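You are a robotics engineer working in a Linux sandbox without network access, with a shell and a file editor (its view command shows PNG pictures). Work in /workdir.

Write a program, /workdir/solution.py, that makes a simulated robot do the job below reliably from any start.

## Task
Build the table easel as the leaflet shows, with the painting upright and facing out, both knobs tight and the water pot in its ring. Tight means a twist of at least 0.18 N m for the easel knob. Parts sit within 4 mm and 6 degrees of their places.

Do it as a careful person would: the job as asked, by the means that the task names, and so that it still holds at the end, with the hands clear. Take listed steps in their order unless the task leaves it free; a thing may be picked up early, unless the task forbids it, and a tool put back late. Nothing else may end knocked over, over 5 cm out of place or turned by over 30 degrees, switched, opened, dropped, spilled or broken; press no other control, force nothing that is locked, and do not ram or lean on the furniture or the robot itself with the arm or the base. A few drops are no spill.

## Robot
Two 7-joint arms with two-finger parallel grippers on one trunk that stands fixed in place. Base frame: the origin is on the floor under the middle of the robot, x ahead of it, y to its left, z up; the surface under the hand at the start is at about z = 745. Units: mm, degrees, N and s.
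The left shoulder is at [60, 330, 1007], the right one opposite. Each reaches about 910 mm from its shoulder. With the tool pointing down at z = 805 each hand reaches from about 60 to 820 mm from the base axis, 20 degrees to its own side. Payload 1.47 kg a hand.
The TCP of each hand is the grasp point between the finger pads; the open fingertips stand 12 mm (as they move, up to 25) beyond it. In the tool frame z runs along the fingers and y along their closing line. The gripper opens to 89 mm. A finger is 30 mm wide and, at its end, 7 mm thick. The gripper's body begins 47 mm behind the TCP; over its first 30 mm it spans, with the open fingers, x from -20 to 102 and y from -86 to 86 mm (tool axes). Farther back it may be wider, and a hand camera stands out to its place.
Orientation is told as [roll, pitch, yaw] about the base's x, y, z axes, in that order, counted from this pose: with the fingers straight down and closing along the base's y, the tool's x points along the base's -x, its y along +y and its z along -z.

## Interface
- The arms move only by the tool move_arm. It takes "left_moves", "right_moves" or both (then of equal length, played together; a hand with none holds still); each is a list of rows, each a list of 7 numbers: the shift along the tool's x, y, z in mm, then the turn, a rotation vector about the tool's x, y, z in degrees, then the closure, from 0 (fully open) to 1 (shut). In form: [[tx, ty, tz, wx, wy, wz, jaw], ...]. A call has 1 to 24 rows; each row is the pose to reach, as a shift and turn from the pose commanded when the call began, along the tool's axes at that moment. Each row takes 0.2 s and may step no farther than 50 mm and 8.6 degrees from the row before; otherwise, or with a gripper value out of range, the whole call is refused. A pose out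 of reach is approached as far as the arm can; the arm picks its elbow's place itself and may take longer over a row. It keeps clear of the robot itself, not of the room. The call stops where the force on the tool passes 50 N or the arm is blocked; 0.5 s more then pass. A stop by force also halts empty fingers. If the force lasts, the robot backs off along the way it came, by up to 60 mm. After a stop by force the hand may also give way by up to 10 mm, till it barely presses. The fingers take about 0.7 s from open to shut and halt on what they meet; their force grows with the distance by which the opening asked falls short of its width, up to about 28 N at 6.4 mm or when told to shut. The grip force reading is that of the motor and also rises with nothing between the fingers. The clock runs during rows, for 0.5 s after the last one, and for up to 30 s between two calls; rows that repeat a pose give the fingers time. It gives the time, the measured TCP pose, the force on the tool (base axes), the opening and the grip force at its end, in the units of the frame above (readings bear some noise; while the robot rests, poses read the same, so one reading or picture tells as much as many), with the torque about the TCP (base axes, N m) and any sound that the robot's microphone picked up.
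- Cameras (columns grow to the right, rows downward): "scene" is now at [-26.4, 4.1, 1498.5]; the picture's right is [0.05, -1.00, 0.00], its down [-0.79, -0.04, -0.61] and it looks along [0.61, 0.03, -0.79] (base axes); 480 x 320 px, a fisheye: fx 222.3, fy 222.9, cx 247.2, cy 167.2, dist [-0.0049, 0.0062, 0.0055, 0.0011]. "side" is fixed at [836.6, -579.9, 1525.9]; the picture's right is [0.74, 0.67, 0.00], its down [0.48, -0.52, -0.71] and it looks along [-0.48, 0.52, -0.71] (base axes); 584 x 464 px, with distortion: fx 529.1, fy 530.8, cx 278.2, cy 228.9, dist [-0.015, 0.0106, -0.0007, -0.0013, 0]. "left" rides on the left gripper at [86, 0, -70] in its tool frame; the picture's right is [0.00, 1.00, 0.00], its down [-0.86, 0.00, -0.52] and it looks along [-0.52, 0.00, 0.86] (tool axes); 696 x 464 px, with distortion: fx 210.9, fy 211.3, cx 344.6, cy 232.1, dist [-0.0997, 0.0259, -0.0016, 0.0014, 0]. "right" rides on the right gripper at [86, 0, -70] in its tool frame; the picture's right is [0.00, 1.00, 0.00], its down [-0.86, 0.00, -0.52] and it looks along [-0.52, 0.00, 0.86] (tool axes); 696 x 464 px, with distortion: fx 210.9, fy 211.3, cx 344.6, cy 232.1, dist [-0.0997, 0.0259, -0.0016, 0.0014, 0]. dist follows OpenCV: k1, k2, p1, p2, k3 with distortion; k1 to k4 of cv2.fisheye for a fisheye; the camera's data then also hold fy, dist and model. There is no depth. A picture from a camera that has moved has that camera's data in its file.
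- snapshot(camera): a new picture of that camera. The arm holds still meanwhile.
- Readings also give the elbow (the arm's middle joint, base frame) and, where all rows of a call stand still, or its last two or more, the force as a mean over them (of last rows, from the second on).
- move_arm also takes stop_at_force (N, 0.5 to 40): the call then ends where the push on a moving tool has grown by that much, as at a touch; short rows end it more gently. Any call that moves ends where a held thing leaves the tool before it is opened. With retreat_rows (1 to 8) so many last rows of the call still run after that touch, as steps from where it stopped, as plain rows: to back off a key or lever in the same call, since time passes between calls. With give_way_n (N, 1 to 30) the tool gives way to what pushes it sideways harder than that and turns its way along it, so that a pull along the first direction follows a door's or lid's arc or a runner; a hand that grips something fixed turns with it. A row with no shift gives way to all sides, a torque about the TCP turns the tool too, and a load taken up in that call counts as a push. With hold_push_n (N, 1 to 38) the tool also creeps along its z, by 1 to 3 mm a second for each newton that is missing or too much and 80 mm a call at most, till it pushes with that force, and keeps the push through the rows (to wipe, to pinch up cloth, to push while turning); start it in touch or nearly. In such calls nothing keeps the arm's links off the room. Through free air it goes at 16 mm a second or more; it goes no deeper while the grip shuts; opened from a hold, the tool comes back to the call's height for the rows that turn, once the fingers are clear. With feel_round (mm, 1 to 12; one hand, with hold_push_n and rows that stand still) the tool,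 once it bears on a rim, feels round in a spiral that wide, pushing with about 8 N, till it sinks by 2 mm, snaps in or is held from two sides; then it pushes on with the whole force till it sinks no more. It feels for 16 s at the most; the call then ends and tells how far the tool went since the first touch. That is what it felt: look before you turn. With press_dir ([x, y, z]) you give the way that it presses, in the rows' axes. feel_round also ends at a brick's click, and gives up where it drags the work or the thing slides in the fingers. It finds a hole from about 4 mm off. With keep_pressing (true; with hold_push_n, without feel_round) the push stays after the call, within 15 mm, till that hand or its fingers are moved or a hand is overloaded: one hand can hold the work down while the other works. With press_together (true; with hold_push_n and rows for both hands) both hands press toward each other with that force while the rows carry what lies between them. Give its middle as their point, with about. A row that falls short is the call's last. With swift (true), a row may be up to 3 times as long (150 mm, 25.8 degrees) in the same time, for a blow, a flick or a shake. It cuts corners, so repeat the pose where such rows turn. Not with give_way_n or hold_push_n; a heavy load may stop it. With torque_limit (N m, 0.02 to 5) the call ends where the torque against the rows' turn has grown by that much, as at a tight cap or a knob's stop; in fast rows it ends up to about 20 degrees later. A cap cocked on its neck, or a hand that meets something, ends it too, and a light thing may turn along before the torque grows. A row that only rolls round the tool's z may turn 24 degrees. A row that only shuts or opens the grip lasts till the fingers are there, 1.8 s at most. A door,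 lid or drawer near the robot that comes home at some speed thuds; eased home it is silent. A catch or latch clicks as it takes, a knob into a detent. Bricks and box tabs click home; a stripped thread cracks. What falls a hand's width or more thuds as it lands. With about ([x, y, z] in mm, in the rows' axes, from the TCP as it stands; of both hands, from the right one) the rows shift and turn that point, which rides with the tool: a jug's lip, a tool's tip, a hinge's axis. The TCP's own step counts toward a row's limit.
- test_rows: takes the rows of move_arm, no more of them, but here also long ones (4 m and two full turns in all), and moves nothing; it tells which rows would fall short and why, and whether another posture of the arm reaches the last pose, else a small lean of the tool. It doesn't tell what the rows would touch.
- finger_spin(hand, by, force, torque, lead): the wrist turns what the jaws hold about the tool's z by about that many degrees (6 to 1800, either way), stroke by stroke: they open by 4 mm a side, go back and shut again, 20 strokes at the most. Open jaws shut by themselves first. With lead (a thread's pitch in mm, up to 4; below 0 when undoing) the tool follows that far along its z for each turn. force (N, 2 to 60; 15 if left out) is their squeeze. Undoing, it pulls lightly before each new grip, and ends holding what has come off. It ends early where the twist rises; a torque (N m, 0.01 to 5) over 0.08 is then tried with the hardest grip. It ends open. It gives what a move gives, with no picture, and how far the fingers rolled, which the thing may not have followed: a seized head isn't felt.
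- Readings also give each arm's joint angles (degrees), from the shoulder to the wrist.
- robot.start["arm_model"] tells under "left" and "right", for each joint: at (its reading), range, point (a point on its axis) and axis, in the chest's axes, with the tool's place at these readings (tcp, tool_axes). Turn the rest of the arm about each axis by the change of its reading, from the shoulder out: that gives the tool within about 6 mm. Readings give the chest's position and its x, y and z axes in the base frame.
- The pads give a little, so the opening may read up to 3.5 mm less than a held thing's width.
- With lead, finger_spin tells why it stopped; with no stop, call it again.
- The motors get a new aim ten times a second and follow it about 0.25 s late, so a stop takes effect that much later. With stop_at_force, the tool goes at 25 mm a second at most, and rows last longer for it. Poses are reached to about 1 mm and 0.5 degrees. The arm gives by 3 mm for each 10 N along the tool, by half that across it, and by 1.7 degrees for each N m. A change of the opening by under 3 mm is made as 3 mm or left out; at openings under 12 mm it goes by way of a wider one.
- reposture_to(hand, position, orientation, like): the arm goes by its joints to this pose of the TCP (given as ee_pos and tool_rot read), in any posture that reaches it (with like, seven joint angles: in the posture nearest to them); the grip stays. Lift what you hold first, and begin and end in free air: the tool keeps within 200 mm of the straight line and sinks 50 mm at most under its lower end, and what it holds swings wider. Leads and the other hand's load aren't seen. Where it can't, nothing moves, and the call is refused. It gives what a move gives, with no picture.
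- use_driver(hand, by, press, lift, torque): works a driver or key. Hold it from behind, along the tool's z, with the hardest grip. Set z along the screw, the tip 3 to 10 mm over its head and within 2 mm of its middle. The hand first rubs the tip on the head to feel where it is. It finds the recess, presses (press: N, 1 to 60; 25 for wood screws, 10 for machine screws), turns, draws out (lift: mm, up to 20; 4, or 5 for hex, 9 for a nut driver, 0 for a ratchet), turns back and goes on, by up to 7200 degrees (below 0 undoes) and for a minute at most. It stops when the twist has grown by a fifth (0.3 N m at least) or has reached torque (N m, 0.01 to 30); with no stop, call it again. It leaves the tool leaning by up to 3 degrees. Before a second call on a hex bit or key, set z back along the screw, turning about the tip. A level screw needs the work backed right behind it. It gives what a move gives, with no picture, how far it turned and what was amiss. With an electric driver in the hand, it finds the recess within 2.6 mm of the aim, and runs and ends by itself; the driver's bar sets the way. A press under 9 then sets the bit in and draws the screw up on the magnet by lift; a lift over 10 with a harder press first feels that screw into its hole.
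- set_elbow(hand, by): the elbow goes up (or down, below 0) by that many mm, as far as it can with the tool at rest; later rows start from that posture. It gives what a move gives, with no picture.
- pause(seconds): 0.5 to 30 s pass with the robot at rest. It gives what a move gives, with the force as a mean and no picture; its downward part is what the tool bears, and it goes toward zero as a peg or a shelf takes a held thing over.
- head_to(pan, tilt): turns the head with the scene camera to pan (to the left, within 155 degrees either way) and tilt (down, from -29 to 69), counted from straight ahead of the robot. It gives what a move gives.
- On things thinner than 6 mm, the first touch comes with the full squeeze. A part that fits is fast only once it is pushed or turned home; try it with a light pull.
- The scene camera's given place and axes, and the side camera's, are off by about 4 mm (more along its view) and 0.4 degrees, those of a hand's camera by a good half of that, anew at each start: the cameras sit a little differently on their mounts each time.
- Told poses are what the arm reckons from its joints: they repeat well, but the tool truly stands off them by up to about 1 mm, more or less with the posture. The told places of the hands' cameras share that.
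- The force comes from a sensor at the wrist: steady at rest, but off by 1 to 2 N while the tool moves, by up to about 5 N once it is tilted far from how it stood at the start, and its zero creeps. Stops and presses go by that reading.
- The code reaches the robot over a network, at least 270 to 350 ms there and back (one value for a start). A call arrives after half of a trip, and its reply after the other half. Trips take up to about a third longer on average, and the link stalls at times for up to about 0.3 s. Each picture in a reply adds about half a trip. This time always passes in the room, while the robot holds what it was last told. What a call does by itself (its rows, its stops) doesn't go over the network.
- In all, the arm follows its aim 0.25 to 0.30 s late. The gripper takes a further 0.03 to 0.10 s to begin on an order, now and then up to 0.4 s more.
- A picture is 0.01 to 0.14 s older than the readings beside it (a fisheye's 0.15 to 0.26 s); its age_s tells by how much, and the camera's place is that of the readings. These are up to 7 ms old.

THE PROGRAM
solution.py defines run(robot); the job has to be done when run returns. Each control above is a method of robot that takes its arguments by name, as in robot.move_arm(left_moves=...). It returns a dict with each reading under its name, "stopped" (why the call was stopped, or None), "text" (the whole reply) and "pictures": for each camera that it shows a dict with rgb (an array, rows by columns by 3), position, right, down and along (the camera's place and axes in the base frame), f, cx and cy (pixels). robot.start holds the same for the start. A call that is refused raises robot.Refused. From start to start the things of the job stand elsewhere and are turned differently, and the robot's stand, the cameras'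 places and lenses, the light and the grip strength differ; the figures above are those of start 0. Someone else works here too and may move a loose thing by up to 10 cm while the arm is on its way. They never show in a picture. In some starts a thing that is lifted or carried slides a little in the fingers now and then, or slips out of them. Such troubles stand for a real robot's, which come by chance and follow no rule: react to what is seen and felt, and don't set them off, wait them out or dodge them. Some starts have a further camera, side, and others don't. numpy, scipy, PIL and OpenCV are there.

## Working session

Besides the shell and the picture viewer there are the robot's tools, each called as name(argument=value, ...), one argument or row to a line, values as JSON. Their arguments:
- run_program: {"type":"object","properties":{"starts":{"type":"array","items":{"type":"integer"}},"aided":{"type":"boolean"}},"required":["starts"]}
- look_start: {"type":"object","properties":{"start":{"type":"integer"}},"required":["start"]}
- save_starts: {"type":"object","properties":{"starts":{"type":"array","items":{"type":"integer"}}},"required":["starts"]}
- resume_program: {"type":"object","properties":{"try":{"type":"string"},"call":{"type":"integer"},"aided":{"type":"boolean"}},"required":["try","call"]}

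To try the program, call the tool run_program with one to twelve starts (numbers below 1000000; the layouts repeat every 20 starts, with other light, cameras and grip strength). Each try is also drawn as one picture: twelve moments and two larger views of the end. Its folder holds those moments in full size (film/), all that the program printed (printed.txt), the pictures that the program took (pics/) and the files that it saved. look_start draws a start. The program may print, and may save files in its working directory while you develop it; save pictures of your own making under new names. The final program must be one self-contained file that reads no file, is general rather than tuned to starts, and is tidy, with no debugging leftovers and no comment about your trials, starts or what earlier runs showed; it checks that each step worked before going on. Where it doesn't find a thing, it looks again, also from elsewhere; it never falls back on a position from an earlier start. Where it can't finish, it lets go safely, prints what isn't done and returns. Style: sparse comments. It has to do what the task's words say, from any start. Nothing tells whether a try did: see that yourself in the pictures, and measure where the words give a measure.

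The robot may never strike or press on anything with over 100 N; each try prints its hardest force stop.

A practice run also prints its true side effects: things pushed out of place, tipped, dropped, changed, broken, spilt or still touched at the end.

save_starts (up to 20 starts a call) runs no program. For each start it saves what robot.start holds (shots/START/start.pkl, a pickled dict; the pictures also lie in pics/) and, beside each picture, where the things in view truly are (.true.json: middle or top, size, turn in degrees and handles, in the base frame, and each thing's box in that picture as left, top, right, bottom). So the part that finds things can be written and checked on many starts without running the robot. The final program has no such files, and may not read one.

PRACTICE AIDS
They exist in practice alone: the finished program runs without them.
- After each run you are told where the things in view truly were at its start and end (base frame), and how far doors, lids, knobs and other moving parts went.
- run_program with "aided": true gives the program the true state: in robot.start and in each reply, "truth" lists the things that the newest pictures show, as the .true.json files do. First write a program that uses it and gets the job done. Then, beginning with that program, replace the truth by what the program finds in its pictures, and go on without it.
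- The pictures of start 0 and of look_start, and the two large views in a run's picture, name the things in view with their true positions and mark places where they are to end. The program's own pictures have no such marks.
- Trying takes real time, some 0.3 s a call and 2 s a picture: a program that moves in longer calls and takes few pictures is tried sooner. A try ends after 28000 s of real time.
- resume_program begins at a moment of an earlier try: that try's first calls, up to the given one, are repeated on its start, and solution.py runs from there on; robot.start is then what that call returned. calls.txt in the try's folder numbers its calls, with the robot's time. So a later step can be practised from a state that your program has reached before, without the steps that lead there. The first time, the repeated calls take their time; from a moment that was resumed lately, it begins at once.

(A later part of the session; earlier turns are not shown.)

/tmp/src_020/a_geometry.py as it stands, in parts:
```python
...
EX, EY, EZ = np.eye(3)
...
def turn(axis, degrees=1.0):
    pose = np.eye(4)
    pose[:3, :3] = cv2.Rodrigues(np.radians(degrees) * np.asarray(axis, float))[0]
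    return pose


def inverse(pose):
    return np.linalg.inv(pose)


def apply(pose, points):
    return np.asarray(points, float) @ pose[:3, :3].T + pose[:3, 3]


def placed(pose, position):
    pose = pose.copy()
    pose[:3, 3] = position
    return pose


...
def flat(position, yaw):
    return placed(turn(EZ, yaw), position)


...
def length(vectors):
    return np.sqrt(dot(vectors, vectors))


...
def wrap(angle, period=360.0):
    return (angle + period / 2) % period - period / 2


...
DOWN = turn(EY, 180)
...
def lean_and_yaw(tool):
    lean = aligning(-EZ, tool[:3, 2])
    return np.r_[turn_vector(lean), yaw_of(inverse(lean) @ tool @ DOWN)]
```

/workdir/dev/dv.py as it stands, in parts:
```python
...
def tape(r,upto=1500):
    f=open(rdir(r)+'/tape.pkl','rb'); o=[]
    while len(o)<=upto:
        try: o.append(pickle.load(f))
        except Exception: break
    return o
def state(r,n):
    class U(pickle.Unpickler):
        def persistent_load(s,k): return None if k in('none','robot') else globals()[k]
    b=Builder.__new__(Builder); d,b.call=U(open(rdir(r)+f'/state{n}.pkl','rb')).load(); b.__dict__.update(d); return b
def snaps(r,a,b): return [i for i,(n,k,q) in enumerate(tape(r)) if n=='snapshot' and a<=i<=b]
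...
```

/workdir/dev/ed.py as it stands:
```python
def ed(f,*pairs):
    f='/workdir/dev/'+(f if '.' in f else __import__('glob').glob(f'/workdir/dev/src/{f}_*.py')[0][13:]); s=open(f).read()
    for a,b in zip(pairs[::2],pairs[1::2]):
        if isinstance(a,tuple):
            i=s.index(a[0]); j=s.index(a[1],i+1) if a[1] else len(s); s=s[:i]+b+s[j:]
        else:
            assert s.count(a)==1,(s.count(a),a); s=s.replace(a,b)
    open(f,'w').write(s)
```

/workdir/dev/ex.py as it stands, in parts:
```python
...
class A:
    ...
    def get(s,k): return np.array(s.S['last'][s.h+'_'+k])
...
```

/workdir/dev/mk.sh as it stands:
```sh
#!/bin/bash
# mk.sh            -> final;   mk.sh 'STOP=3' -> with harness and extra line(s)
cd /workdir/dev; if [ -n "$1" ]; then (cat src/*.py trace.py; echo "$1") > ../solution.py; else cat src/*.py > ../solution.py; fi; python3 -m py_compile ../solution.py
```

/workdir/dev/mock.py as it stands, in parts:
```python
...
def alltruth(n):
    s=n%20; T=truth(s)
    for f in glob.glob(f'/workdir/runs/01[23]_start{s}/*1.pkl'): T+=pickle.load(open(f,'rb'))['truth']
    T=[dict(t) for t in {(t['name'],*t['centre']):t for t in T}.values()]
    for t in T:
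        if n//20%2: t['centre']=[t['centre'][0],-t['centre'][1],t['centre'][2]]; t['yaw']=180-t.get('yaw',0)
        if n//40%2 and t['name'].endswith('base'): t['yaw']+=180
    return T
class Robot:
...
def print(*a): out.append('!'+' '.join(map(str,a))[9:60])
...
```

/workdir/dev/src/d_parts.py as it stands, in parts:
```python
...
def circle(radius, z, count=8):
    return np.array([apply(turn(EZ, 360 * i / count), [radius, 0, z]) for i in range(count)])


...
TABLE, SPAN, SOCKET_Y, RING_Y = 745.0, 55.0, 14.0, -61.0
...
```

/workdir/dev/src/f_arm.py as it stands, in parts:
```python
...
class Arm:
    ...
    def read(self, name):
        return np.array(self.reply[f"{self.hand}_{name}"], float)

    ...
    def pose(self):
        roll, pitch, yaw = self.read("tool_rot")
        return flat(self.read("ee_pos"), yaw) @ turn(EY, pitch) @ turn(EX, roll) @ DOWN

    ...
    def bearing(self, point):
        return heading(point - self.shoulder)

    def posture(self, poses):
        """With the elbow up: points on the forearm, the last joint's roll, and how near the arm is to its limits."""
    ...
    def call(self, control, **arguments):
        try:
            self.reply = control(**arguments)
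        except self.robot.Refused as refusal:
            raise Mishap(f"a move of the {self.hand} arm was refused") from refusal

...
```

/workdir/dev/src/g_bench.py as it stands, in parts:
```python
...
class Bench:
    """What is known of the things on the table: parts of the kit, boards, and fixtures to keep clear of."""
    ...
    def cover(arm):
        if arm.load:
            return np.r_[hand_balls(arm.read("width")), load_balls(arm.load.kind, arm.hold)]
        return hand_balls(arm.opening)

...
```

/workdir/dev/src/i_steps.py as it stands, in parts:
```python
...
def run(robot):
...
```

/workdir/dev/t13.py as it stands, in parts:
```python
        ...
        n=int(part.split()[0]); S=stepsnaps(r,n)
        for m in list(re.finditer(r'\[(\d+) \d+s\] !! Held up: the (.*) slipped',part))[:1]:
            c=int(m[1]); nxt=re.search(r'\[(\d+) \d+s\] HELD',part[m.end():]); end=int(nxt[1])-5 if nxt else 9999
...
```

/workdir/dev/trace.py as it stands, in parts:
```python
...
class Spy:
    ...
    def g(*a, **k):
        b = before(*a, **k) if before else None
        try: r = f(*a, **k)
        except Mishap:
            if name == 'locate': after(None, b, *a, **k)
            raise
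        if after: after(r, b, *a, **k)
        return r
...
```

```bash
cd /workdir/dev; python3 - <<'E'
from ed import ed
ed('f','''        load, width = self.load, self.read("width")
        if width < 3:''','''        if "left the tool" in str(self.reply["stopped"]):
            self.call(self.robot.pause, seconds=0.5)
        load, width = self.load, self.read("width")
        if width < 3:''')
ed('g',('''    @staticmethod
    def routes''','''    def route(self'''),'''    @staticmethod
    def routes(arm, goal):
        """Ways to the goal, short and low ones first. The hand turns the way that its last joint allows."""
        def counts(way):
            legs = np.diff(way, axis=0)
            return np.ceil(np.maximum(length(legs[:, :3]) / 35, length(legs[:, 3:]) / 6.5) - 0.01).astype(int)

        def effort(way):
            if arm.load:
                return counts(way) @ ((way[1:, 2] + way[:-1, 2]) / 2 - TABLE) ** 2
            return length(np.diff(way[:, :3], axis=0)).sum()

        start, end = (np.r_[pose[:3, 3], lean_and_yaw(pose)] for pose in (arm.aim, goal))
        spin = arm.roll - arm.posture(goal[None])[1][0] + arm.bearing(end[:3]) - arm.bearing(start[:3])
        end[6] = start[6] + spin + wrap(end[6] - start[6] - spin)
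        straight, low = np.array([start, start, (start + end) / 2, end, end]), max(start[2], end[2])
        heights = [low] + [z for z in TABLE + np.arange(120, 420, 35) if z > low + 10]
        plain, detours = [straight], np.r_[circle(90, 0, 6), circle(190, 0, 6)]
        for z, detour in itertools.product(heights, [np.zeros(3), *detours]):
            plain.append(straight.copy())
            plain[-1][1:4, 2] = z
            plain[-1][2, :3] += detour
        for detour, share in itertools.product(detours, (0.4, 1) if arm.load and end[2] > start[2] + 60 else ()):
            plain.append(np.array([start, start, end, end, end]))
            plain[-1][3, :3] += detour
            plain[-1][2, :3] = start[:3] + share * (plain[-1][3] - start)[:3] * [1, 1, 0]
        chance, winding = np.random.default_rng(0), np.tile(straight, (300, 1, 1))
        winding[:, 1:4, :2] += chance.normal(0, [[45], [130], [45]], (300, 3, 2))
        winding[:, 1:4, 2] += chance.uniform(0, 200, (300, 3))
        winding[:, 1:4, 3:6] *= chance.uniform(-0.5, 1, (300, 3, 1))
        for way in sorted(plain, key=effort) + list(winding):
            steps = [step for a, b, count in zip(way, way[1:], counts(way)) for step in np.linspace(a, b, count + 1)[1:]]
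            yield np.array([placed(turn(step[3:6]) @ turn(EZ, step[6]) @ DOWN, step[:3]) for step in steps[:-1] + [end]])

''')
E
cat > t19.py <<'E'
exec(open('/workdir/dev/mock.py').read().split("if __name__")[0])
_r=Bench.route
def route(s,a,g):
    p=_r(s,a,g)
    if a.load and g[2,3]>a.aim[2,3]+60: builtins.print(a.load.kind.name[:4],len(p),''.join(str(int((z-745)/35)) for z in p[:,2,3]),end='; ')
    return p
Bench.route=route
for n in (0,1,2,3):
    R=Robot(n); R.w=0; out=[]; run(R); builtins.print(out)
E
python3 t19.py
```

```text
rise 33 222222222222222222223445678888888; rise 36 222222222222222222222222233456678888; ledg 15 333334556678888; pain 24 5555555555555556788910101010; clam 24 333333333333333456789999; head 25 2222222222222223455678888; knob 12 233445566778; knob 23 22222222222223445678888; wate 28 3456788888888888888888888888; ['kn:l11/30*,r0/0', '! is built.']
rise 21 222222223445678888888; rise 28 2223333344445555566667777788; ledg 12 344455667788; pain 11 556788910101010; clam 12 456778888888; head 16 2223455678888888; knob 23 22222222222223445678888; knob 26 22222222222223445678888888; wate 34 3456788888888888888888888888888888; ['kn:r9/15*,r0/0', 'kn:l11/29*,r0/0', '! is built.']
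rise 31 2222222222222222223445678888888; rise 25 2222222222222223445678888; ledg 38 33333333333333333333333333333345678888; clam 36 333333333333333333333333333456778888; head 14 22345678888888; knob 29 22222222222222222234456778888; knob 35 22222222222222222222223445678888888; ['kn:r1/15*,r0/0', '! is built.']
rise 31 2222222222222222223445678888888; rise 33 222222222222222222222223445678888; ledg 8 34556678; pain 11 556788910101010; clam 11 33456778888; head 18 345678888888888888; knob 33 222222222222222222222223445678888; knob 17 22222223445678888; wate 48 345678888888888888888888888888888888888888888888; ['kn:r0/0*,r1/0', '! is built.']
```

```bash
cd /workdir/dev; python3 - <<'E'
from ed import ed
ed('g','self.cover(arm)) + 0.4 * np.arange(5)','self.cover(arm)) + (1.2 if arm.load else 0.4) * np.arange(5)')
E
python3 t19.py | tr ';' '\n' | grep -E "pain|wate|built"; time python3 mock.py 'range(20)'
```

```text
 ['kn:l11/30*,r0/0', '! is built.']
 ['kn:r9/15*,r0/0', 'kn:l11/29*,r0/0', '! is built.']
 ['kn:r1/15*,r0/0', '! is built.']
 ['kn:r0/0*,r1/0', '! is built.']
0 kn:l11/30*,r0/0
1 kn:r9/15*,r0/0 kn:l11/29*,r0/0
2 kn:r1/15*,r0/0
3 kn:r0/0*,r1/0
5 kn:r9/15*,r0/0
10 kn:l2/15*,l0/0
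16 kn:r0/15*,r0/0
19 kn:l10/15*,l1/0
real	3m8.352s
user	3m7.202s
sys	0m0.301s
```

```bash
cd /workdir; for f in runs/01[5-8]*/log.txt runs/02*/log.txt; do s=$(grep -E "DROP |slipped" $f | sed -E 's/^\[([0-9]+) [0-9]+s\] /\1 /; s/!! Held up: the //; s/ slipped out of the fingers.//; s/ \[.*//' | tr '\n' ';'); echo "$(echo $f | cut -c6-16) $(grep -c '=== STEP' $f) $s" | cut -c1-200; done; python3 - <<'E'
exec(open('/workdir/dev/mock.py').read().split("class Robot")[0])
for n in range(20):
    T=alltruth(n); g=lambda k:[(int(t['centre'][0]),int(t['centre'][1]),t['yaw']) for t in T if t['name'].endswith(k)]
    print(n,'base',g('base')[0],'paint',g('painting')[0],'boards',g('board'))
E
```

```text
015_start1/ 10 
015_start16 1 
015_start3/ 8 
015_start8/ 9 
016_start20 11 
016_start22 9 
016_start23 10 
016_start25 2 
016_start27 11 355 knob;
016_start31 11 
016_start36 11 
016_start39 9 
017_start20 0 
018_start25 2 75 upright;
020_start41 11 471 DROP water pot;473 water pot;
020_start44 11 363 DROP knob;365 knob;506 DROP water pot;508 water pot;
020_start46 1 57 DROP upright;59 upright;
020_start48 1 56 DROP upright;58 upright;
020_start49 1 58 DROP upright;60 upright;77 upright;
020_start52 7 58 DROP upright;60 upright;146 riser;245 DROP ledge;247 ledge;307 DROP clamp bar;309 clamp bar;
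020_start54 7 56 DROP upright;188 DROP riser;190 riser;252 DROP ledge;254 ledge;314 DROP clamp bar;316 clamp bar;
020_start57 8 129 DROP riser;131 riser;173 DROP ledge;175 ledge;264 DROP head rail;266 head rail;
021_start40 2 86 DROP upright;
021_start46 11 59 DROP upright;61 upright;178 DROP ledge;180 ledge;507 DROP water pot;509 water pot;
021_start48 10 57 DROP upright;59 upright;123 DROP upright;125 upright;380 DROP riser;382 riser;454 DROP ledge;456 ledge;522 DROP clamp bar;524 clamp bar;726 DROP knob;728 knob;
021_start49 11 59 DROP upright;61 upright;183 DROP upright;185 upright;347 DROP clamp bar;349 clamp bar;713 DROP water pot;715 water pot;
021_start50 6 
021_start53 7 58 DROP upright;60 upright;97 DROP upright;99 upright;240 DROP clamp bar;242 clamp bar;533 DROP clamp bar;535 clamp bar;535 !! Stopped, as the clamp bar Not in place: clamp bar, head rai
021_start54 5 57 DROP upright;136 DROP riser;138 riser;227 DROP ledge;229 ledge;
021_start57 11 210 DROP clamp bar;212 clamp bar;497 DROP water pot;499 water pot;
022_start61 11 56 upright;
022_start65 11 
022_start66 11 116 riser;
022_start72 11 
022_start73 11 
022_start74 10 166 ledge;182 ledge;395 knob;
022_start75 11 
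022_start78 11 276 knob;
0 base (444, -14, 176.0) paint (520, -260, -90.0) boards [(410, -260, -90.0), (410, 221, -90.0)]
1 base (447, -33, -98.0) paint (492, -262, -91.0) boards [(382, -261, -91.0), (392, 218, -91.0)]
2 base (456, -10, 82.0) paint (570, -260, -90.0) boards [(460, 220, -90.0), (460, -260, -90.0)]
3 base (531, 23, -99.0) paint (626, -205, -90.0) boards [(501, 275, -95.0), (516, -206, -90.0)]
4 base (446, 12, -105.0) paint (648, -252, -89.0) boards [(505, 294, -88.0), (538, -253, -89.0)]
5 base (526, -74, -96.0) paint (629, -305, -90.0) boards [(519, -306, -90.0), (510, 170, -90.0)]
6 base (464, 4, -88.0) paint (570, -260, -90.0) boards [(449, 233, -93.0), (460, -260, -90.0)]
7 base (556, -26, -77.0) paint (670, -260, -90.0) boards [(560, -260, -90.0), (560, 220, -90.0)]
8 base (399, -72, 103.0) paint (570, -310, -90.0) boards [(460, -310, -90.0), (460, 170, -90.0)]
9 base (483, 73, -95.0) paint (570, -160, -90.0) boards [(460, -160, -90.0), (460, 320, -90.0)]
10 base (428, 86, 119.0) paint (520, -160, -90.0) boards [(412, 344, -94.0), (410, -160, -90.0)]
11 base (452, 68, -86.0) paint (570, -160, -90.0) boards [(458, 330, -89.0), (460, -160, -90.0)]
12 base (509, 68, -78.0) paint (620, -160, -90.0) boards [(510, -160, -90.0), (510, 320, -90.0)]
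13 base (494, 88, -101.0) paint (560, -166, -89.0) boards [(446, 358, -79.0), (450, -169, -89.0)]
14 base (411, 32, -101.0) paint (570, -210, -90.0) boards [(460, 270, -90.0), (460, -210, -90.0)]
15 base (492, -13, 73.0) paint (570, -260, -90.0) boards [(460, -260, -90.0), (456, 251, -96.0)]
16 base (460, -89, -92.0) paint (570, -310, -90.0) boards [(460, -310, -90.0), (460, 170, -90.0)]
17 base (488, -26, 78.0) paint (570, -260, -90.0) boards [(460, -260, -90.0), (474, 243, -73.0)]
18 base (423, 39, -87.0) paint (522, -255, -99.0) boards [(413, -238, -99.0), (389, 279, -83.0)]
19 base (407, 51, 89.0) paint (520, -210, -90.0) boards [(410, -210, -90.0), (410, 270, -90.0)]
```

```bash
cd /workdir/dev; ./mk.sh 'STOP=99; MAXT=2400; MAXR=4000; DROP={UPRIGHT:.2,RISER:.2,LEDGE:.3,CLAMP:.4,RAIL:.4,KNOB:.3,POT:.3}'
```

```text
(no output)
```

run_program(
  starts=[80,82,83,87,88,90,96,99],
  aided=true,
)

```text
start 80: the program ran to its end; ended at 1261 s after 628 calls; force stops 0; side effects: none; picture: runs/023_start80/film.png
truly, at the start (base frame, mm): easel base middle [444.0, -14.0, 759.0], turned 176.0 degrees; easel upright middle [525.0, 290.0, 872.0], turned -90.0 degrees; riser block middle [524.0, 339.0, 764.0], turned -116.0 degrees; easel upright middle [525.0, 220.0, 872.0], turned -90.0 degrees; riser block middle [500.0, 144.0, 764.0], turned -39.0 degrees; canvas ledge middle [408.0, 276.0, 765.0], turned -180.0 degrees; flower painting middle [520.0, -260.0, 813.0], turned -90.0 degrees; clamp bar middle [403.0, -378.0, 767.0], turned 86.0 degrees; head rail middle [290.0, 221.0, 766.0], turned -90.0 degrees; blue water pot middle [367.0, -207.0, 771.0], turned 101.0 degrees; easel knob middle [489.0, -377.0, 765.0], turned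 -10.0 degrees; easel knob middle [272.0, -422.0, 757.0], turned -166.0 degrees; easel parts board middle [410.0, 220.0, 761.0], turned -90.0 degrees; easel fittings board middle [410.0, -260.0, 758.0], turned -90.0 degrees; easel leaflet middle [706.0, -83.0, 878.0], turned -82.0 degrees
truly, at the end (base frame, mm): easel base middle [444.0, -14.0, 759.0], turned 175.0 degrees; easel upright middle [498.0, -33.0, 870.0], turned -6.0 degrees; riser block middle [498.0, -33.0, 784.0], turned 86.0 degrees; easel upright middle [389.0, -25.0, 870.0], turned 175.0 degrees; riser block middle [389.0, -24.0, 784.0], turned 85.0 degrees; canvas ledge middle [444.0, -18.0, 807.0], turned 175.0 degrees; flower painting middle [447.0, -5.0, 867.0], turned 175.0 degrees; clamp bar middle [444.0, -16.0, 937.0], turned 175.0 degrees; head rail middle [443.0, -29.0, 972.0], turned 176.0 degrees; blue water pot middle [449.0, 47.0, 769.0], turned -144.0 degrees; easel knob middle [389.0, -26.0, 989.0], turned -10.0 degrees; easel knob middle [498.0, -34.0, 989.0], turned 157.0 degrees; yellow t-shirt middle [555.0, -586.0, 773.0], its own corners (two of the hem, then the upper outer ends) [[492.0, -568.0, 747.0], [521.0, -655.0, 747.0], [551.0, -682.0, 746.0], [511.0, -504.0, 746.0]], the middle of its top edge [655.0, -607.0, 747.0], 20% lying open; easel fittings board middle [410.0, -260.0, 758.0], turned -90.0 degrees
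55 the upright has slid in the fingers.
59 the upright slipped out of the fingers.
183 the ledge slipped out of the fingers.
313 the clamp bar does not come to rest on its seat.
345 the head rail slipped out of the fingers.
626 The easel is built.
steps 11

start 82: the program ran to its end; ended at 1381 s after 722 calls; force stops 0; side effects: none; picture: runs/023_start82/film.png
truly, at the start (base frame, mm): easel base middle [456.0, -10.0, 759.0], turned 82.0 degrees; easel upright middle [575.0, 290.0, 872.0], turned -90.0 degrees; riser block middle [482.0, 300.0, 764.0], turned 89.0 degrees; easel upright middle [575.0, 220.0, 872.0], turned -90.0 degrees; riser block middle [485.0, 209.0, 764.0], turned 16.0 degrees; canvas ledge middle [422.0, 220.0, 765.0], turned -90.0 degrees; flower painting middle [570.0, -260.0, 813.0], turned -90.0 degrees; clamp bar middle [425.0, -333.0, 767.0], turned -90.0 degrees; head rail middle [340.0, 220.0, 766.0], turned -90.0 degrees; blue water pot middle [322.0, -204.0, 771.0], turned 132.0 degrees; easel knob middle [489.0, -417.0, 757.0], turned 159.0 degrees; easel knob middle [329.0, -427.0, 757.0], turned 77.0 degrees; easel fittings board middle [460.0, -260.0, 758.0], turned -90.0 degrees; easel parts board middle [460.0, 220.0, 761.0], turned -90.0 degrees
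truly, at the end (base frame, mm): easel base middle [456.0, -9.0, 759.0], turned 82.0 degrees; easel upright middle [449.0, 47.0, 870.0], turned -99.0 degrees; riser block middle [450.0, 48.0, 784.0], turned -7.0 degrees; easel upright middle [434.0, -61.0, 870.0], turned -98.0 degrees; riser block middle [435.0, -61.0, 784.0], turned -98.0 degrees; canvas ledge middle [452.0, -8.0, 807.0], turned 82.0 degrees; flower painting middle [465.0, -12.0, 867.0], turned 82.0 degrees; clamp bar middle [454.0, -9.0, 937.0], turned 82.0 degrees; head rail middle [440.0, -6.0, 972.0], turned -97.0 degrees; blue water pot middle [517.0, -18.0, 769.0], turned 96.0 degrees; easel knob middle [433.0, -61.0, 989.0], turned 155.0 degrees; easel knob middle [447.0, 47.0, 989.0], turned -29.0 degrees
225 the clamp bar slipped out of the fingers.
311 the fingers missed the knob.
534 the knob does not go in.
565 the knob does not go in.
721 The easel is built.
steps 11

start 83: the program ran to its end; ended at 1077 s after 372 calls; force stops 0; side effects: ea clamp was dropped, not set down; ea ledge was dropped, not set down; picture: runs/023_start83/film.png
truly, at the start (base frame, mm): easel base middle [531.0, 23.0, 759.0], turned -99.0 degrees; easel upright middle [621.0, 335.0, 872.0], turned -95.0 degrees; riser block middle [505.0, 410.0, 761.0], turned 23.0 degrees; easel upright middle [616.0, 265.0, 872.0], turned -95.0 degrees; riser block middle [571.0, 262.0, 764.0], turned -163.0 degrees; canvas ledge middle [463.0, 278.0, 765.0], turned -95.0 degrees; flower painting middle [626.0, -205.0, 813.0], turned -90.0 degrees; clamp bar middle [537.0, -206.0, 773.0], turned -90.0 degrees; head rail middle [381.0, 285.0, 766.0], turned -95.0 degrees; blue water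 pot middle [459.0, -199.0, 771.0], turned -96.0 degrees; easel knob middle [704.0, -255.0, 757.0], turned 155.0 degrees; easel knob middle [387.0, -256.0, 765.0], turned -109.0 degrees; easel parts board middle [501.0, 275.0, 761.0], turned -95.0 degrees; easel fittings board middle [516.0, -206.0, 758.0], turned -90.0 degrees; easel leaflet middle [813.0, 38.0, 878.0], turned -86.0 degrees
truly, at the end (base frame, mm): easel base middle [531.0, 23.0, 759.0], turned -99.0 degrees; easel upright middle [553.0, 75.0, 870.0], turned 81.0 degrees; riser block middle [553.0, 76.0, 784.0], turned 171.0 degrees; easel upright middle [536.0, -33.0, 870.0], turned -99.0 degrees; riser block middle [537.0, -33.0, 784.0], turned 81.0 degrees; canvas ledge middle [534.0, 23.0, 807.0], turned -99.0 degrees; flower painting middle [523.0, 27.0, 867.0], turned -98.0 degrees; clamp bar middle [699.0, -137.0, 760.0], turned -82.0 degrees; head rail middle [381.0, 285.0, 766.0], turned -95.0 degrees; blue water pot middle [459.0, -199.0, 771.0], turned -96.0 degrees; easel knob middle [704.0, -255.0, 757.0], turned 155.0 degrees; easel knob middle [387.0, -256.0, 765.0], turned -109.0 degrees
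137 the fingers missed the riser.
185 the ledge slipped out of the fingers.
258 the clamp bar slipped out of the fingers.
272 no hand can get at the clamp bar.
278 no hand can get at the clamp bar.
285 no hand can get at the clamp bar.
291 no hand can get at the clamp bar.
298 no hand can get at the clamp bar.
304 no hand can get at the clamp bar.
310 no hand can get at the clamp bar.
316 no hand can get at the clamp bar.
322 no hand can get at the clamp bar.
328 no hand can get at the clamp bar.
334 no hand can get at the clamp bar.
340 no hand can get at the clamp bar.
346 no hand can get at the clamp bar.
352 no hand can get at the clamp bar.
358 no hand can get at the clamp bar.
365 no hand can get at the clamp bar.
371 no hand can get at the clamp bar.
371 Stopped, as no hand can get at the clamp bar. Not in place: clamp bar, head rail, water pot, knob, knob.
steps 7

start 87: the program ran to its end; ended at 1035 s after 548 calls; force stops 0; side effects: none; picture: runs/023_start87/film.png
truly, at the start (base frame, mm): easel base middle [556.0, -26.0, 759.0], turned -77.0 degrees; easel upright middle [675.0, 290.0, 872.0], turned -90.0 degrees; riser block middle [676.0, 386.0, 756.0], turned 33.0 degrees; easel upright middle [675.0, 220.0, 872.0], turned -90.0 degrees; riser block middle [683.0, 162.0, 764.0], turned 33.0 degrees; canvas ledge middle [544.0, 295.0, 765.0], turned -90.0 degrees; flower painting middle [670.0, -260.0, 813.0], turned -90.0 degrees; clamp bar middle [581.0, -260.0, 773.0], turned -90.0 degrees; head rail middle [440.0, 220.0, 766.0], turned -90.0 degrees; blue water pot middle [448.0, -207.0, 771.0], turned -148.0 degrees; easel knob middle [516.0, -321.0, 765.0], turned -117.0 degrees; easel knob middle [494.0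, -422.0, 757.0], turned 52.0 degrees; easel parts board middle [560.0, 220.0, 761.0], turned -90.0 degrees; easel fittings board middle [560.0, -260.0, 758.0], turned -90.0 degrees
truly, at the end (base frame, mm): easel base middle [555.0, -25.0, 759.0], turned -78.0 degrees; easel upright middle [559.0, 31.0, 870.0], turned -78.0 degrees; riser block middle [557.0, 31.0, 784.0], turned 13.0 degrees; easel upright middle [583.0, -76.0, 870.0], turned -77.0 degrees; riser block middle [581.0, -76.0, 784.0], turned 102.0 degrees; canvas ledge middle [560.0, -24.0, 807.0], turned -78.0 degrees; flower painting middle [547.0, -28.0, 867.0], turned -78.0 degrees; clamp bar middle [558.0, -25.0, 937.0], turned -78.0 degrees; head rail middle [572.0, -22.0, 972.0], turned 103.0 degrees; blue water pot middle [496.0, -39.0, 769.0], turned 91.0 degrees; easel knob middle [584.0, -75.0, 989.0], turned -98.0 degrees; easel knob middle [561.0, 32.0, 989.0], turned -110.0 degrees
86 the upright has slid in the fingers.
159 the riser slipped out of the fingers.
257 the fingers missed the clamp bar.
545 The easel is built.
steps 11

start 88: the program ran to its end; ended at 1142 s after 593 calls; force stops 0; side effects: none; picture: runs/023_start88/film.png
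truly, at the start (base frame, mm): easel base middle [399.0, -72.0, 759.0], turned 103.0 degrees; easel upright middle [575.0, 240.0, 872.0], turned -90.0 degrees; riser block middle [565.0, 300.0, 761.0], turned 76.0 degrees; easel upright middle [575.0, 170.0, 872.0], turned -90.0 degrees; riser block middle [388.0, 115.0, 764.0], turned 99.0 degrees; canvas ledge middle [419.0, 240.0, 765.0], turned -82.0 degrees; flower painting middle [570.0, -310.0, 813.0], turned -90.0 degrees; clamp bar middle [481.0, -310.0, 773.0], turned -90.0 degrees; head rail middle [340.0, 170.0, 766.0], turned -90.0 degrees; blue water pot middle [374.0, -256.0, 771.0], turned -170.0 degrees; easel knob middle [291.0, -338.0, 757.0], turned 11.0 degrees; easel knob middle [513.0, -459.0, 757.0], turned 61.0 degrees; easel fittings board middle [460.0, -310.0, 758.0], turned -90.0 degrees; easel parts board middle [460.0, 170.0, 761.0], turned -90.0 degrees
truly, at the end (base frame, mm): easel base middle [399.0, -71.0, 759.0], turned 104.0 degrees; easel upright middle [373.0, -21.0, 870.0], turned -78.0 degrees; riser block middle [373.0, -21.0, 784.0], turned -76.0 degrees; easel upright middle [399.0, -128.0, 870.0], turned -77.0 degrees; riser block middle [399.0, -128.0, 784.0], turned 14.0 degrees; canvas ledge middle [396.0, -72.0, 807.0], turned 104.0 degrees; flower painting middle [409.0, -68.0, 867.0], turned 104.0 degrees; clamp bar middle [399.0, -72.0, 937.0], turned 104.0 degrees; head rail middle [385.0, -75.0, 972.0], turned -76.0 degrees; blue water pot middle [459.0, -57.0, 769.0], turned -116.0 degrees; easel knob middle [373.0, -21.0, 989.0], turned -95.0 degrees; easel knob middle [398.0, -128.0, 989.0], turned -106.0 degrees; easel fittings board middle [460.0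, -310.0, 758.0], turned -90.0 degrees
226 the clamp bar slipped out of the fingers.
296 the fingers missed the knob.
358 the knob slipped out of the fingers.
590 The easel is built.
steps 11

start 90: the program ran to its end; ended at 1567 s after 743 calls; force stops 0; side effects: none; picture: runs/023_start90/film.png
truly, at the start (base frame, mm): easel base middle [428.0, 86.0, 759.0], turned 119.0 degrees; easel upright middle [532.0, 406.0, 872.0], turned -94.0 degrees; riser block middle [465.0, 474.0, 760.0], turned 83.0 degrees; easel upright middle [527.0, 336.0, 872.0], turned -94.0 degrees; riser block middle [512.0, 283.0, 764.0], turned -7.0 degrees; canvas ledge middle [374.0, 347.0, 765.0], turned -94.0 degrees; flower painting middle [520.0, -160.0, 813.0], turned -90.0 degrees; clamp bar middle [431.0, -160.0, 773.0], turned -90.0 degrees; head rail middle [292.0, 353.0, 766.0], turned -94.0 degrees; blue water pot middle [355.0, -137.0, 771.0], turned 48.0 degrees; easel knob middle [377.0, -309.0, 757.0], turned 68.0 degrees; easel knob middle [221.0, -243.0, 757.0], turned -89.0 degrees; easel fittings board middle [410.0, -160.0, 758.0], turned -90.0 degrees; easel parts board middle [412.0, 344.0, 761.0], turned -94.0 degrees; easel leaflet middle [736.0, 160.0, 878.0], turned -86.0 degrees; yellow t-shirt middle [555.0, -486.0, 773.0], its own corners (two of the hem, then the upper outer ends) [[492.0, -468.0, 747.0], [521.0, -555.0, 747.0], [551.0, -582.0, 746.0], [511.0, -404.0, 746.0]], the middle of its top edge [655.0, -507.0, 747.0], 20% lying open
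truly, at the end (base frame, mm): easel base middle [428.0, 86.0, 759.0], turned 118.0 degrees; easel upright middle [389.0, 128.0, 870.0], turned -63.0 degrees; riser block middle [390.0, 128.0, 784.0], turned -61.0 degrees; easel upright middle [442.0, 31.0, 870.0], turned -63.0 degrees; riser block middle [442.0, 31.0, 784.0], turned -152.0 degrees; canvas ledge middle [424.0, 84.0, 807.0], turned 118.0 degrees; flower painting middle [437.0, 88.0, 867.0], turned 118.0 degrees; clamp bar middle [428.0, 85.0, 937.0], turned 118.0 degrees; head rail middle [415.0, 79.0, 972.0], turned -62.0 degrees; blue water pot middle [481.0, 116.0, 769.0], turned -145.0 degrees; easel knob middle [441.0, 31.0, 989.0], turned 72.0 degrees; easel knob middle [389.0, 128.0, 989.0], turned 65.0 degrees; easel parts board middle [418.0, 347.0, 761.0], turned -94.0 degrees; yellow t-shirt middle [555.0, -486.0, 773.0], its own corners (two of the hem, then the upper outer ends) [[492.0, -468.0, 747.0], [521.0, -555.0, 747.0], [551.0, -582.0, 746.0], [511.0, -404.0, 746.0]], the middle of its top edge [655.0, -507.0, 747.0], 20% lying open
253 the head rail slipped out of the fingers.
266 the fingers missed the head rail.
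286 the head rail slipped out of the fingers.
312 the head rail slipped out of the fingers.
377 the knob has moved.
620 the water pot is no longer where it was.
646 the water pot is no longer where it was.
682 the water pot slipped out of the fingers.
741 The easel is built.
steps 11

start 96: the program ran to its end; ended at 840 s after 409 calls; force stops 0; side effects: none; picture: runs/023_start96/film.png
truly, at the start (base frame, mm): easel base middle [460.0, -89.0, 759.0], turned -92.0 degrees; easel upright middle [575.0, 240.0, 872.0], turned -90.0 degrees; riser block middle [528.0, 334.0, 756.0], turned 38.0 degrees; easel upright middle [575.0, 170.0, 872.0], turned -90.0 degrees; riser block middle [484.0, 108.0, 764.0], turned -5.0 degrees; canvas ledge middle [422.0, 170.0, 765.0], turned -90.0 degrees; flower painting middle [570.0, -310.0, 813.0], turned -90.0 degrees; clamp bar middle [481.0, -310.0, 773.0], turned -90.0 degrees; head rail middle [340.0, 170.0, 766.0], turned -90.0 degrees; blue water pot middle [326.0, -237.0, 771.0], turned 24.0 degrees; easel knob middle [644.0, -346.0, 757.0], turned -143.0 degrees; easel knob middle [460.0, -451.0, 759.0], turned -159.0 degrees; easel parts board middle [460.0, 170.0, 761.0], turned -90.0 degrees; easel leaflet middle [773.0, -57.0, 878.0], turned -87.0 degrees; easel fittings board middle [460.0, -310.0, 758.0], turned -90.0 degrees
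truly, at the end (base frame, mm): easel base middle [460.0, -89.0, 759.0], turned -92.0 degrees; easel upright middle [475.0, -34.0, 870.0], turned -92.0 degrees; riser block middle [476.0, -35.0, 784.0], turned -2.0 degrees; easel upright middle [471.0, -144.0, 870.0], turned -2.0 degrees; riser block middle [471.0, -144.0, 784.0], turned 87.0 degrees; canvas ledge middle [463.0, -89.0, 807.0], turned -92.0 degrees; flower painting middle [452.0, -87.0, 867.0], turned -92.0 degrees; clamp bar middle [460.0, -87.0, 937.0], turned -92.0 degrees; head rail middle [473.0, -88.0, 972.0], turned -92.0 degrees; blue water pot middle [326.0, -237.0, 771.0], turned 24.0 degrees; easel knob middle [834.0, -340.0, 757.0], turned -166.0 degrees; easel knob middle [515.0, -602.0, 759.0], turned -44.0 degrees; easel fittings board middle [460.0, -310.0, 758.0], turned -90.0 degrees
59 the upright slipped out of the fingers.
295 the knob slipped out of the fingers.
302 the knob is no longer where it was.
327 the knob is no longer where it was.
361 the knob slipped out of the fingers.
368 the knob is no longer where it was.
395 the knob has moved.
405 there is no free way for the right hand.
405 there is no free way for the right hand.
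405 there is no free way for the right hand.
405 there is no free way for the right hand.
405 there is no free way for the right hand.
405 there is no free way for the right hand.
405 there is no free way for the right hand.
405 there is no free way for the right hand.
405 there is no free way for the right hand.
405 there is no free way for the right hand.
405 there is no free way for the right hand.
405 there is no free way for the right hand.
405 Stopped, as there is no free way for the right hand. Not in place: water pot, knob, knob.
steps 9

start 99: the program ran to its end; ended at 1130 s after 577 calls; force stops 0; side effects: none; picture: runs/023_start99/film.png
truly, at the start (base frame, mm): easel base middle [407.0, 51.0, 759.0], turned 89.0 degrees; easel upright middle [525.0, 340.0, 872.0], turned -90.0 degrees; riser block middle [516.0, 431.0, 756.0], turned 101.0 degrees; easel upright middle [525.0, 270.0, 872.0], turned -90.0 degrees; riser block middle [527.0, 194.0, 764.0], turned 86.0 degrees; canvas ledge middle [363.0, 367.0, 765.0], turned 104.0 degrees; flower painting middle [520.0, -210.0, 813.0], turned -90.0 degrees; clamp bar middle [426.0, -274.0, 772.0], turned -98.0 degrees; head rail middle [290.0, 270.0, 766.0], turned -90.0 degrees; blue water pot middle [305.0, -161.0, 771.0], turned -68.0 degrees; easel knob middle [274.0, -372.0, 757.0], turned -73.0 degrees; easel knob middle [581.0, -238.0, 757.0], turned -55.0 degrees; easel fittings board middle [410.0, -210.0, 758.0], turned -90.0 degrees; easel parts board middle [410.0, 270.0, 761.0], turned -90.0 degrees
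truly, at the end (base frame, mm): easel base middle [407.0, 52.0, 759.0], turned 89.0 degrees; easel upright middle [392.0, 107.0, 870.0], turned 88.0 degrees; riser block middle [394.0, 108.0, 784.0], turned 88.0 degrees; easel upright middle [390.0, -3.0, 870.0], turned -91.0 degrees; riser block middle [392.0, -3.0, 784.0], turned 88.0 degrees; canvas ledge middle [402.0, 53.0, 807.0], turned 89.0 degrees; flower painting middle [415.0, 59.0, 867.0], turned 89.0 degrees; clamp bar middle [404.0, 51.0, 937.0], turned 89.0 degrees; head rail middle [389.0, 52.0, 972.0], turned -91.0 degrees; blue water pot middle [468.0, 51.0, 769.0], turned -168.0 degrees; easel knob middle [391.0, 107.0, 990.0], turned -78.0 degrees; easel knob middle [389.0, -3.0, 989.0], turned -114.0 degrees; yellow t-shirt middle [555.0, -536.0, 773.0], its own corners (two of the hem, then the upper outer ends) [[492.0, -518.0, 747.0], [521.0, -605.0, 747.0], [551.0, -632.0, 746.0], [511.0, -454.0, 746.0]], the middle of its top edge [655.0, -557.0, 747.0], 20% lying open; easel parts board middle [410.0, 270.0, 761.0], turned -90.0 degrees
505 the water pot slipped out of the fingers.
576 The easel is built.
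steps 11
```

```bash
cd /workdir; cat > dev/t20.py <<'E'
from dv import *
for r in sys.argv[1:]:
    tape.cache_clear(); last=None; o=[]; B=None
    for i in snaps(r,state(r,5).call,9999):
        T=tape(r)[i][2].get('truth') or []
        b=[t for t in T if t['name'].endswith('base')]; p=[t for t in T if t['name'].endswith('painting')]
        if b: B=flat(b[0]['centre'],b[0]['yaw'])
        if p and B is not None:
            e=apply(inverse(B),p[0]['centre'])
            if length(e[:2])<70 and (last is None or abs(e-last).max()>1.2): o.append('%d%s'%(i,e.round(1))); last=e
    print(r,[state(r,n).call for n in (5,6)],*o)
E
cd dev; python3 t20.py 23_99 23_80 23_83 23_90 23_82; cd ..; ./lg 23_99 185 225 m | cut -c1-200
```

```text
23_99 [177, 209] 195[  0.9 -53.  139. ] 207[  3.1  -7.9 108. ] 365[  2.2 -10.  108. ] 520[  7.1  -6.9 108. ]
23_80 [260, 290] 279[ -1.4 -52.2 140. ] 288[ -2.4  -9.2 108. ]
23_83 [214, 243] 232[ -0.8 -52.8 148. ] 241[ -2.7  -8.5 108. ]
23_90 [181, 209] 198[  0.4 -54.6 139. ] 207[ -2.  -8. 108.] 476[ -2.  -10.2 108. ] 739[ -2.5  -8.9 108. ]
23_82 [180, 209] 198[ -0.5 -53.6 137. ] 207[  0.1  -8.1 108. ] 422[  0.4 -10.  108. ] 452[ -1.7  -9.3 108. ]
186 r 12 {5} [520.3 -209.7 863.4] [-0.1 -0.1 90.1] w 38.4 
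190 HELD 0.58/0.62 TRUE d[0.6 1.2 -0.6] y-90 t0
193 HELD 0.54/0.62 TRUE d[0.7 -1 -1] y89 t0
195 HELD 0.56/0.62 TRUE d[0.6 -0.6 -0.8] y89 t0
195 BASE True [0.2 -1.1 -0.2][0 0 -0] 0.77 185 TRUE d[1.7 0.8 0.7] y89 t0
197 r 19 {2} [429.7 52.5 924.6] [0.1 0 -90.8] w 12.7 TOUCH
200 r 9 {2.5} [417.1 52.3 924.1] [0.3 0.3 -90.8] w 12.7 TOUCH
203 r 6 {2.5} [414.7 53.2 917.9] [0.1 -0.3 -90.8] w 12.7 
204 r 11 {4.0} [415.2 53.5 917.4] [0.1 0 -90.8] w 12.7 TOUCH
209 BASE True [0.6 0.7 -0.1][0 0 0] 0.78 270 TRUE d[1.1 1.3 0.6] y89 t0
209 ACCEPT? [0.9 0.4 -0.9] t0.4 merits 0.59 0.59 TRUE d[0.6 -0.8 -0.7] y89 t0
209 DONE painting [416 52.2 867.1] y89.3 t0 m0.39 TRUE d[1 -1.8 0.1] y89 t0
209 === STEP 6 clamp bar [0 14 173] cpu 31
209 PLAN 0 right g0 [2.2 0 0 81.7] True
214 LOCATE [-0.2 -0.1 0.9] clamp bar [426 -274.3 771.9] y-98.7 t0 m0.64 TRUE d[0 -0.3 -0.1] y-98 t2
214 PLAN 0 right g0 [0 0 0 81.3] True
218 r 12 {5} [439.6 -277.4 798] [0.6 -1.7 81.3] w 46.3 
222 HELD 0.61/0.65 TRUE d[-0.2 -0.4 -1.7] y-99 t2
225 HELD 0.69/0.65 TRUE d[0.2 -0.8 -1.5] y89 t1
```

```bash
cd /workdir; ./lg 23_99 500 580 f | cut -c1-170 | head -70
```

```text
501 r 4 [309.3 -160.1 846.5] [0.2 -25 -174.2] F [0.1 0.4 -0.8] Mz 0.04 w 33.6 
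502 HELD 0.43/0.52 TRUE d[0.7 0.3 0.8] y-69 t0
503 r 8 [477.5 -38.5 846.2] [0.1 -24.7 167.7] F [0.3 0.7 -0.4] Mz 0.06 w 33.6 
503 DROP water pot [473.1 -37.6 817.5]
504 r 4 [477.1 -38.5 846.1] [0.1 -24.7 167.9] F [0 0.5 -0.2] Mz 0.05 w 38.4 
505 r 1 [477.1 -38.5 846.2] [0 -24.7 167.9] F [0.2 0.6 -0.2] Mz 0.06 w 0 
505 !! Held up: the water pot slipped out of the fingers.
505 PLAN 1.5 right g1 [20.9 13.3 0 122.9] True
506 r 14 [425.2 -21.8 1055.9] [-0.1 0 123.1] F [-0.1 0.4 0.2] Mz 0.03 w 0 
507 r 1 [425.3 -21.9 1056] [-0.1 0 123.1] F [0.1 0.3 0.2] Mz 0.03 w 88.8 
509 r 6 [529.4 -23.4 935.6] [0 0 123.1] F [0.1 0.4 -0.1] Mz 0.02 w 88.8 
511 r 4 [455.3 -95.2 935.6] [-0.2 0 123.1] F [0 0.4 -0.1] Mz 0.02 w 88.8 
512 LOCATE [-32.4 -13.9 -11.6] water pot [440.3 -51.5 759.5] y118 t90 m0.48 TRUE d[0.3 -0.5 -2.5] y30 t90
512 PLAN 13.2 right g9 [26.6 14 0 117.7] False
513 r 6 [459.4 -87.4 830.4] [0 -30.1 117.4] F [0 0.6 0.2] Mz 0.04 w 53.6 
515 r 1 [458.4 -83.3 824.1] [0 -30 119.5] F [0 0.8 -0.2] Mz 0.05 w 53.6 
516 r 11 {5} [444.8 -59.5 776] [0 -30 119.4] F [0 0.5 -0.2] Mz 0.04 w 53.6 
517 r 1 [444.8 -59.6 776.1] [0 -30 119.5] F [0.1 0.5 -0.2] Mz 0.04 w 34 
519 r 6 [444.7 -59.7 842.7] [-0.1 -29.9 119.4] F [1.5 -0.9 -0.9] Mz 0.04 w 34 
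520 HELD 0.55/0.64 TRUE d[0.4 0.1 -1.5] y29 t90
521 r 6 [473.2 -138.9 835.1] [-0.2 -29.8 89.8] F [0.1 0.6 -0.2] Mz 0.03 w 34 
522 HELD 0.62/0.64 TRUE d[0.3 0 -1.1] y-1 t90
523 r 13 {2.5} [473 -138.7 809.9] [-0.2 -29.8 89.9] F [0.2 0.6 0] Mz 0.03 w 34 
524 r 19 {2.5} [473.3 -138.5 784.2] [0.2 -30 89.7] F [0.2 0.9 0.3] Mz 0.03 w 33.6 TOUCH
525 r 1 [473.2 -138.5 784.2] [0.2 -30 89.7] F [0.1 0.8 0.1] Mz 0.04 w 48 
526 r 3 [472.6 -158.9 838.9] [0.2 -29.9 89.7] F [0 0.6 0] Mz 0.03 w 48 
526 PLAN 0.1 right g0 [0 15 0 -90] False
527 r 24 [466.6 -174.8 916.1] [-3.5 4.9 -126.2] F [0.4 0.4 0.4] Mz 0.02 w 48 
528 r 6 [464.9 -178.4 934.8] [0 -0.1 -89.9] F [-0.1 0.5 0.2] Mz 0.02 w 48 
530 r 4 [452.3 -74.7 935.2] [0 -0.1 -90] F [0.3 0.3 0.1] Mz 0.03 w 48 
531 LOCATE [-0.8 -2.3 -5.9] water pot [472.3 -132 764] y-174.1 t86.5 m0.65 TRUE d[1.3 -3 -6] y0 t90
531 PLAN 0.1 right g0 [-3.5 -0.3 0 89.7] False
532 r 24 [481.8 -141.9 935.2] [1.1 2.7 115.5] F [0.2 0.2 0.4] Mz 0.02 w 54 
533 r 7 [472 -126.7 847.8] [-0.2 3.5 89.6] F [-0.2 0.4 0.4] Mz 0.03 w 54 
535 r 1 [472.7 -129.9 841.6] [-0.1 0.1 89.6] F [0.1 0.2 0.3] Mz 0.02 w 54 
536 r 12 {5} [471.9 -129.4 786.1] [0.1 0.2 89.6] F [0 0.6 -0.2] Mz 0.02 w 54 
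537 r 1 [472.1 -129.4 786.4] [0 0.1 89.6] F [0.1 0.4 -0.2] Mz 0.02 w 33.6 
539 r 4 [472 -129.7 833.4] [0 0.1 89.6] F [0.1 0.5 -0.1] Mz 0.02 w 33.6 
540 HELD 0.51/0.55 TRUE d[0 -0.2 -3.2] y0 t90
541 r 24 [607.4 -180.4 831.2] [0.1 0 -115.9] F [0.1 0.6 -0.3] Mz 0.02 w 33.6 
542 r 4 [629.8 -188.5 832.2] [0.1 0 -90.1] F [0 0.6 -0.3] Mz 0.02 w 33.6 
543 HELD 0.58/0.55 TRUE d[0.8 0 -2.4] y-179 t91
544 r 13 {2.5} [629.8 -188.7 806.3] [0.1 -0.1 -90.2] F [-0.3 0.6 -0.2] Mz 0.03 w 33.6 
545 r 19 {2.5} [630.2 -188.4 778.5] [0.1 0 -90.2] F [0.2 0.6 0.5] Mz 0.02 w 33.6 TOUCH
546 r 1 [630.2 -188.4 778.4] [0.1 0 -90.2] F [0.1 0.7 0.3] Mz 0.02 w 40.7 
547 r 8 [629.8 -176.9 779.8] [0.1 -32.2 -90.2] F [-0.2 0.5 -0.1] Mz 0.05 w 40.7 
548 r 1 [629.7 -176.7 779.9] [0.1 -32.1 -90.1] F [-0.1 0.5 0.2] Mz 0.05 w 34 
549 r 16 [630 -206 775.4] [0.4 58 -89.6] F [0 0.5 -0.1] Mz 0.03 w 34 
550 r 1 [629.9 -205.9 775.4] [-0.5 58.1 -90.3] F [0.3 0.7 -0.1] Mz 0.05 w 48 
551 r 3 [629.7 -239.9 817.2] [-0.2 58 -90.3] F [0.1 0.9 0] Mz 0.03 w 48 
551 PLAN 1.5 right g1 [-25 0 0 -90] True
552 r 10 [587.2 -214.5 927.3] [-0.2 0 -90.2] F [0 0.2 0.2] Mz 0.03 w 48 
554 r 4 [657.4 -136.1 929.5] [0.1 0 -90] F [0.2 0.4 0] Mz 0.02 w 48 
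555 LOCATE [0 0.4 -0] water pot [630 -187.6 763] y31 t0 m0.45 TRUE d[0 -0.6 -0] y125 t0
555 PLAN 1.5 right g1 [24 6.9 0 106] True
556 r 24 [640.1 -210.9 855.8] [-5.2 -22.5 119.9] F [0.4 0.3 0] Mz 0.04 w 54 
557 r 2 [639.2 -217.5 849.9] [-0.3 -24.9 106.1] F [0.2 0.6 0.3] Mz 0.04 w 54 
559 r 1 [640.7 -212.2 841.2] [0 -25.1 111.9] F [0 0.5 0.2] Mz 0.04 w 54 
560 r 12 {5} [631.5 -189.7 791.5] [0 -25.1 111.8] F [0.1 0.6 0.1] Mz 0.03 w 54 
561 r 1 [631.4 -189.8 791.4] [0 -25.1 111.8] F [0.3 0.6 0.1] Mz 0.04 w 34 
563 r 4 [631.5 -190 839] [0 -25.1 111.8] F [-0.2 0.5 -0.5] Mz 0.01 w 34 
564 HELD 0.55/0.31 TRUE d[0.4 -0.2 1.2] y125 t0
565 r 13 [488.3 -10 833.3] [0 -24.8 179.7] F [0.1 0.8 -0.2] Mz 0.07 w 34 
566 HELD 0.36/0.31 TRUE d[-0.6 0 0.5] y-167 t0
567 r 2 [471.5 50.3 842.1] [0.1 -24.8 179.6] F [-0.1 0.6 -0.4] Mz 0.06 w 34 
568 HELD 0.49/0.31 TRUE d[0.6 -0.7 1.3] y-167 t0
568 BASE True [0.9 0 -0.7][0 0 -0.5] 0.51 494 TRUE d[1 -0.4 -0.3] y89 t0
569 r 2 [471.9 50.3 820.1] [-0.2 -25.3 179.2] F [0.1 0.6 -0.3] Mz 0.06 w 34 
570 r 10 {2.5} [471.8 50.4 801.6] [-0.2 -25.3 179.2] F [-0.1 0.5 -0.4] Mz 0.05 w 34 
571 r 12 {3} [471.9 50.3 797.4] [-0.2 -25.3 179.2] F [0.2 0.8 0.2] Mz 0.05 w 34 TOUCH
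```

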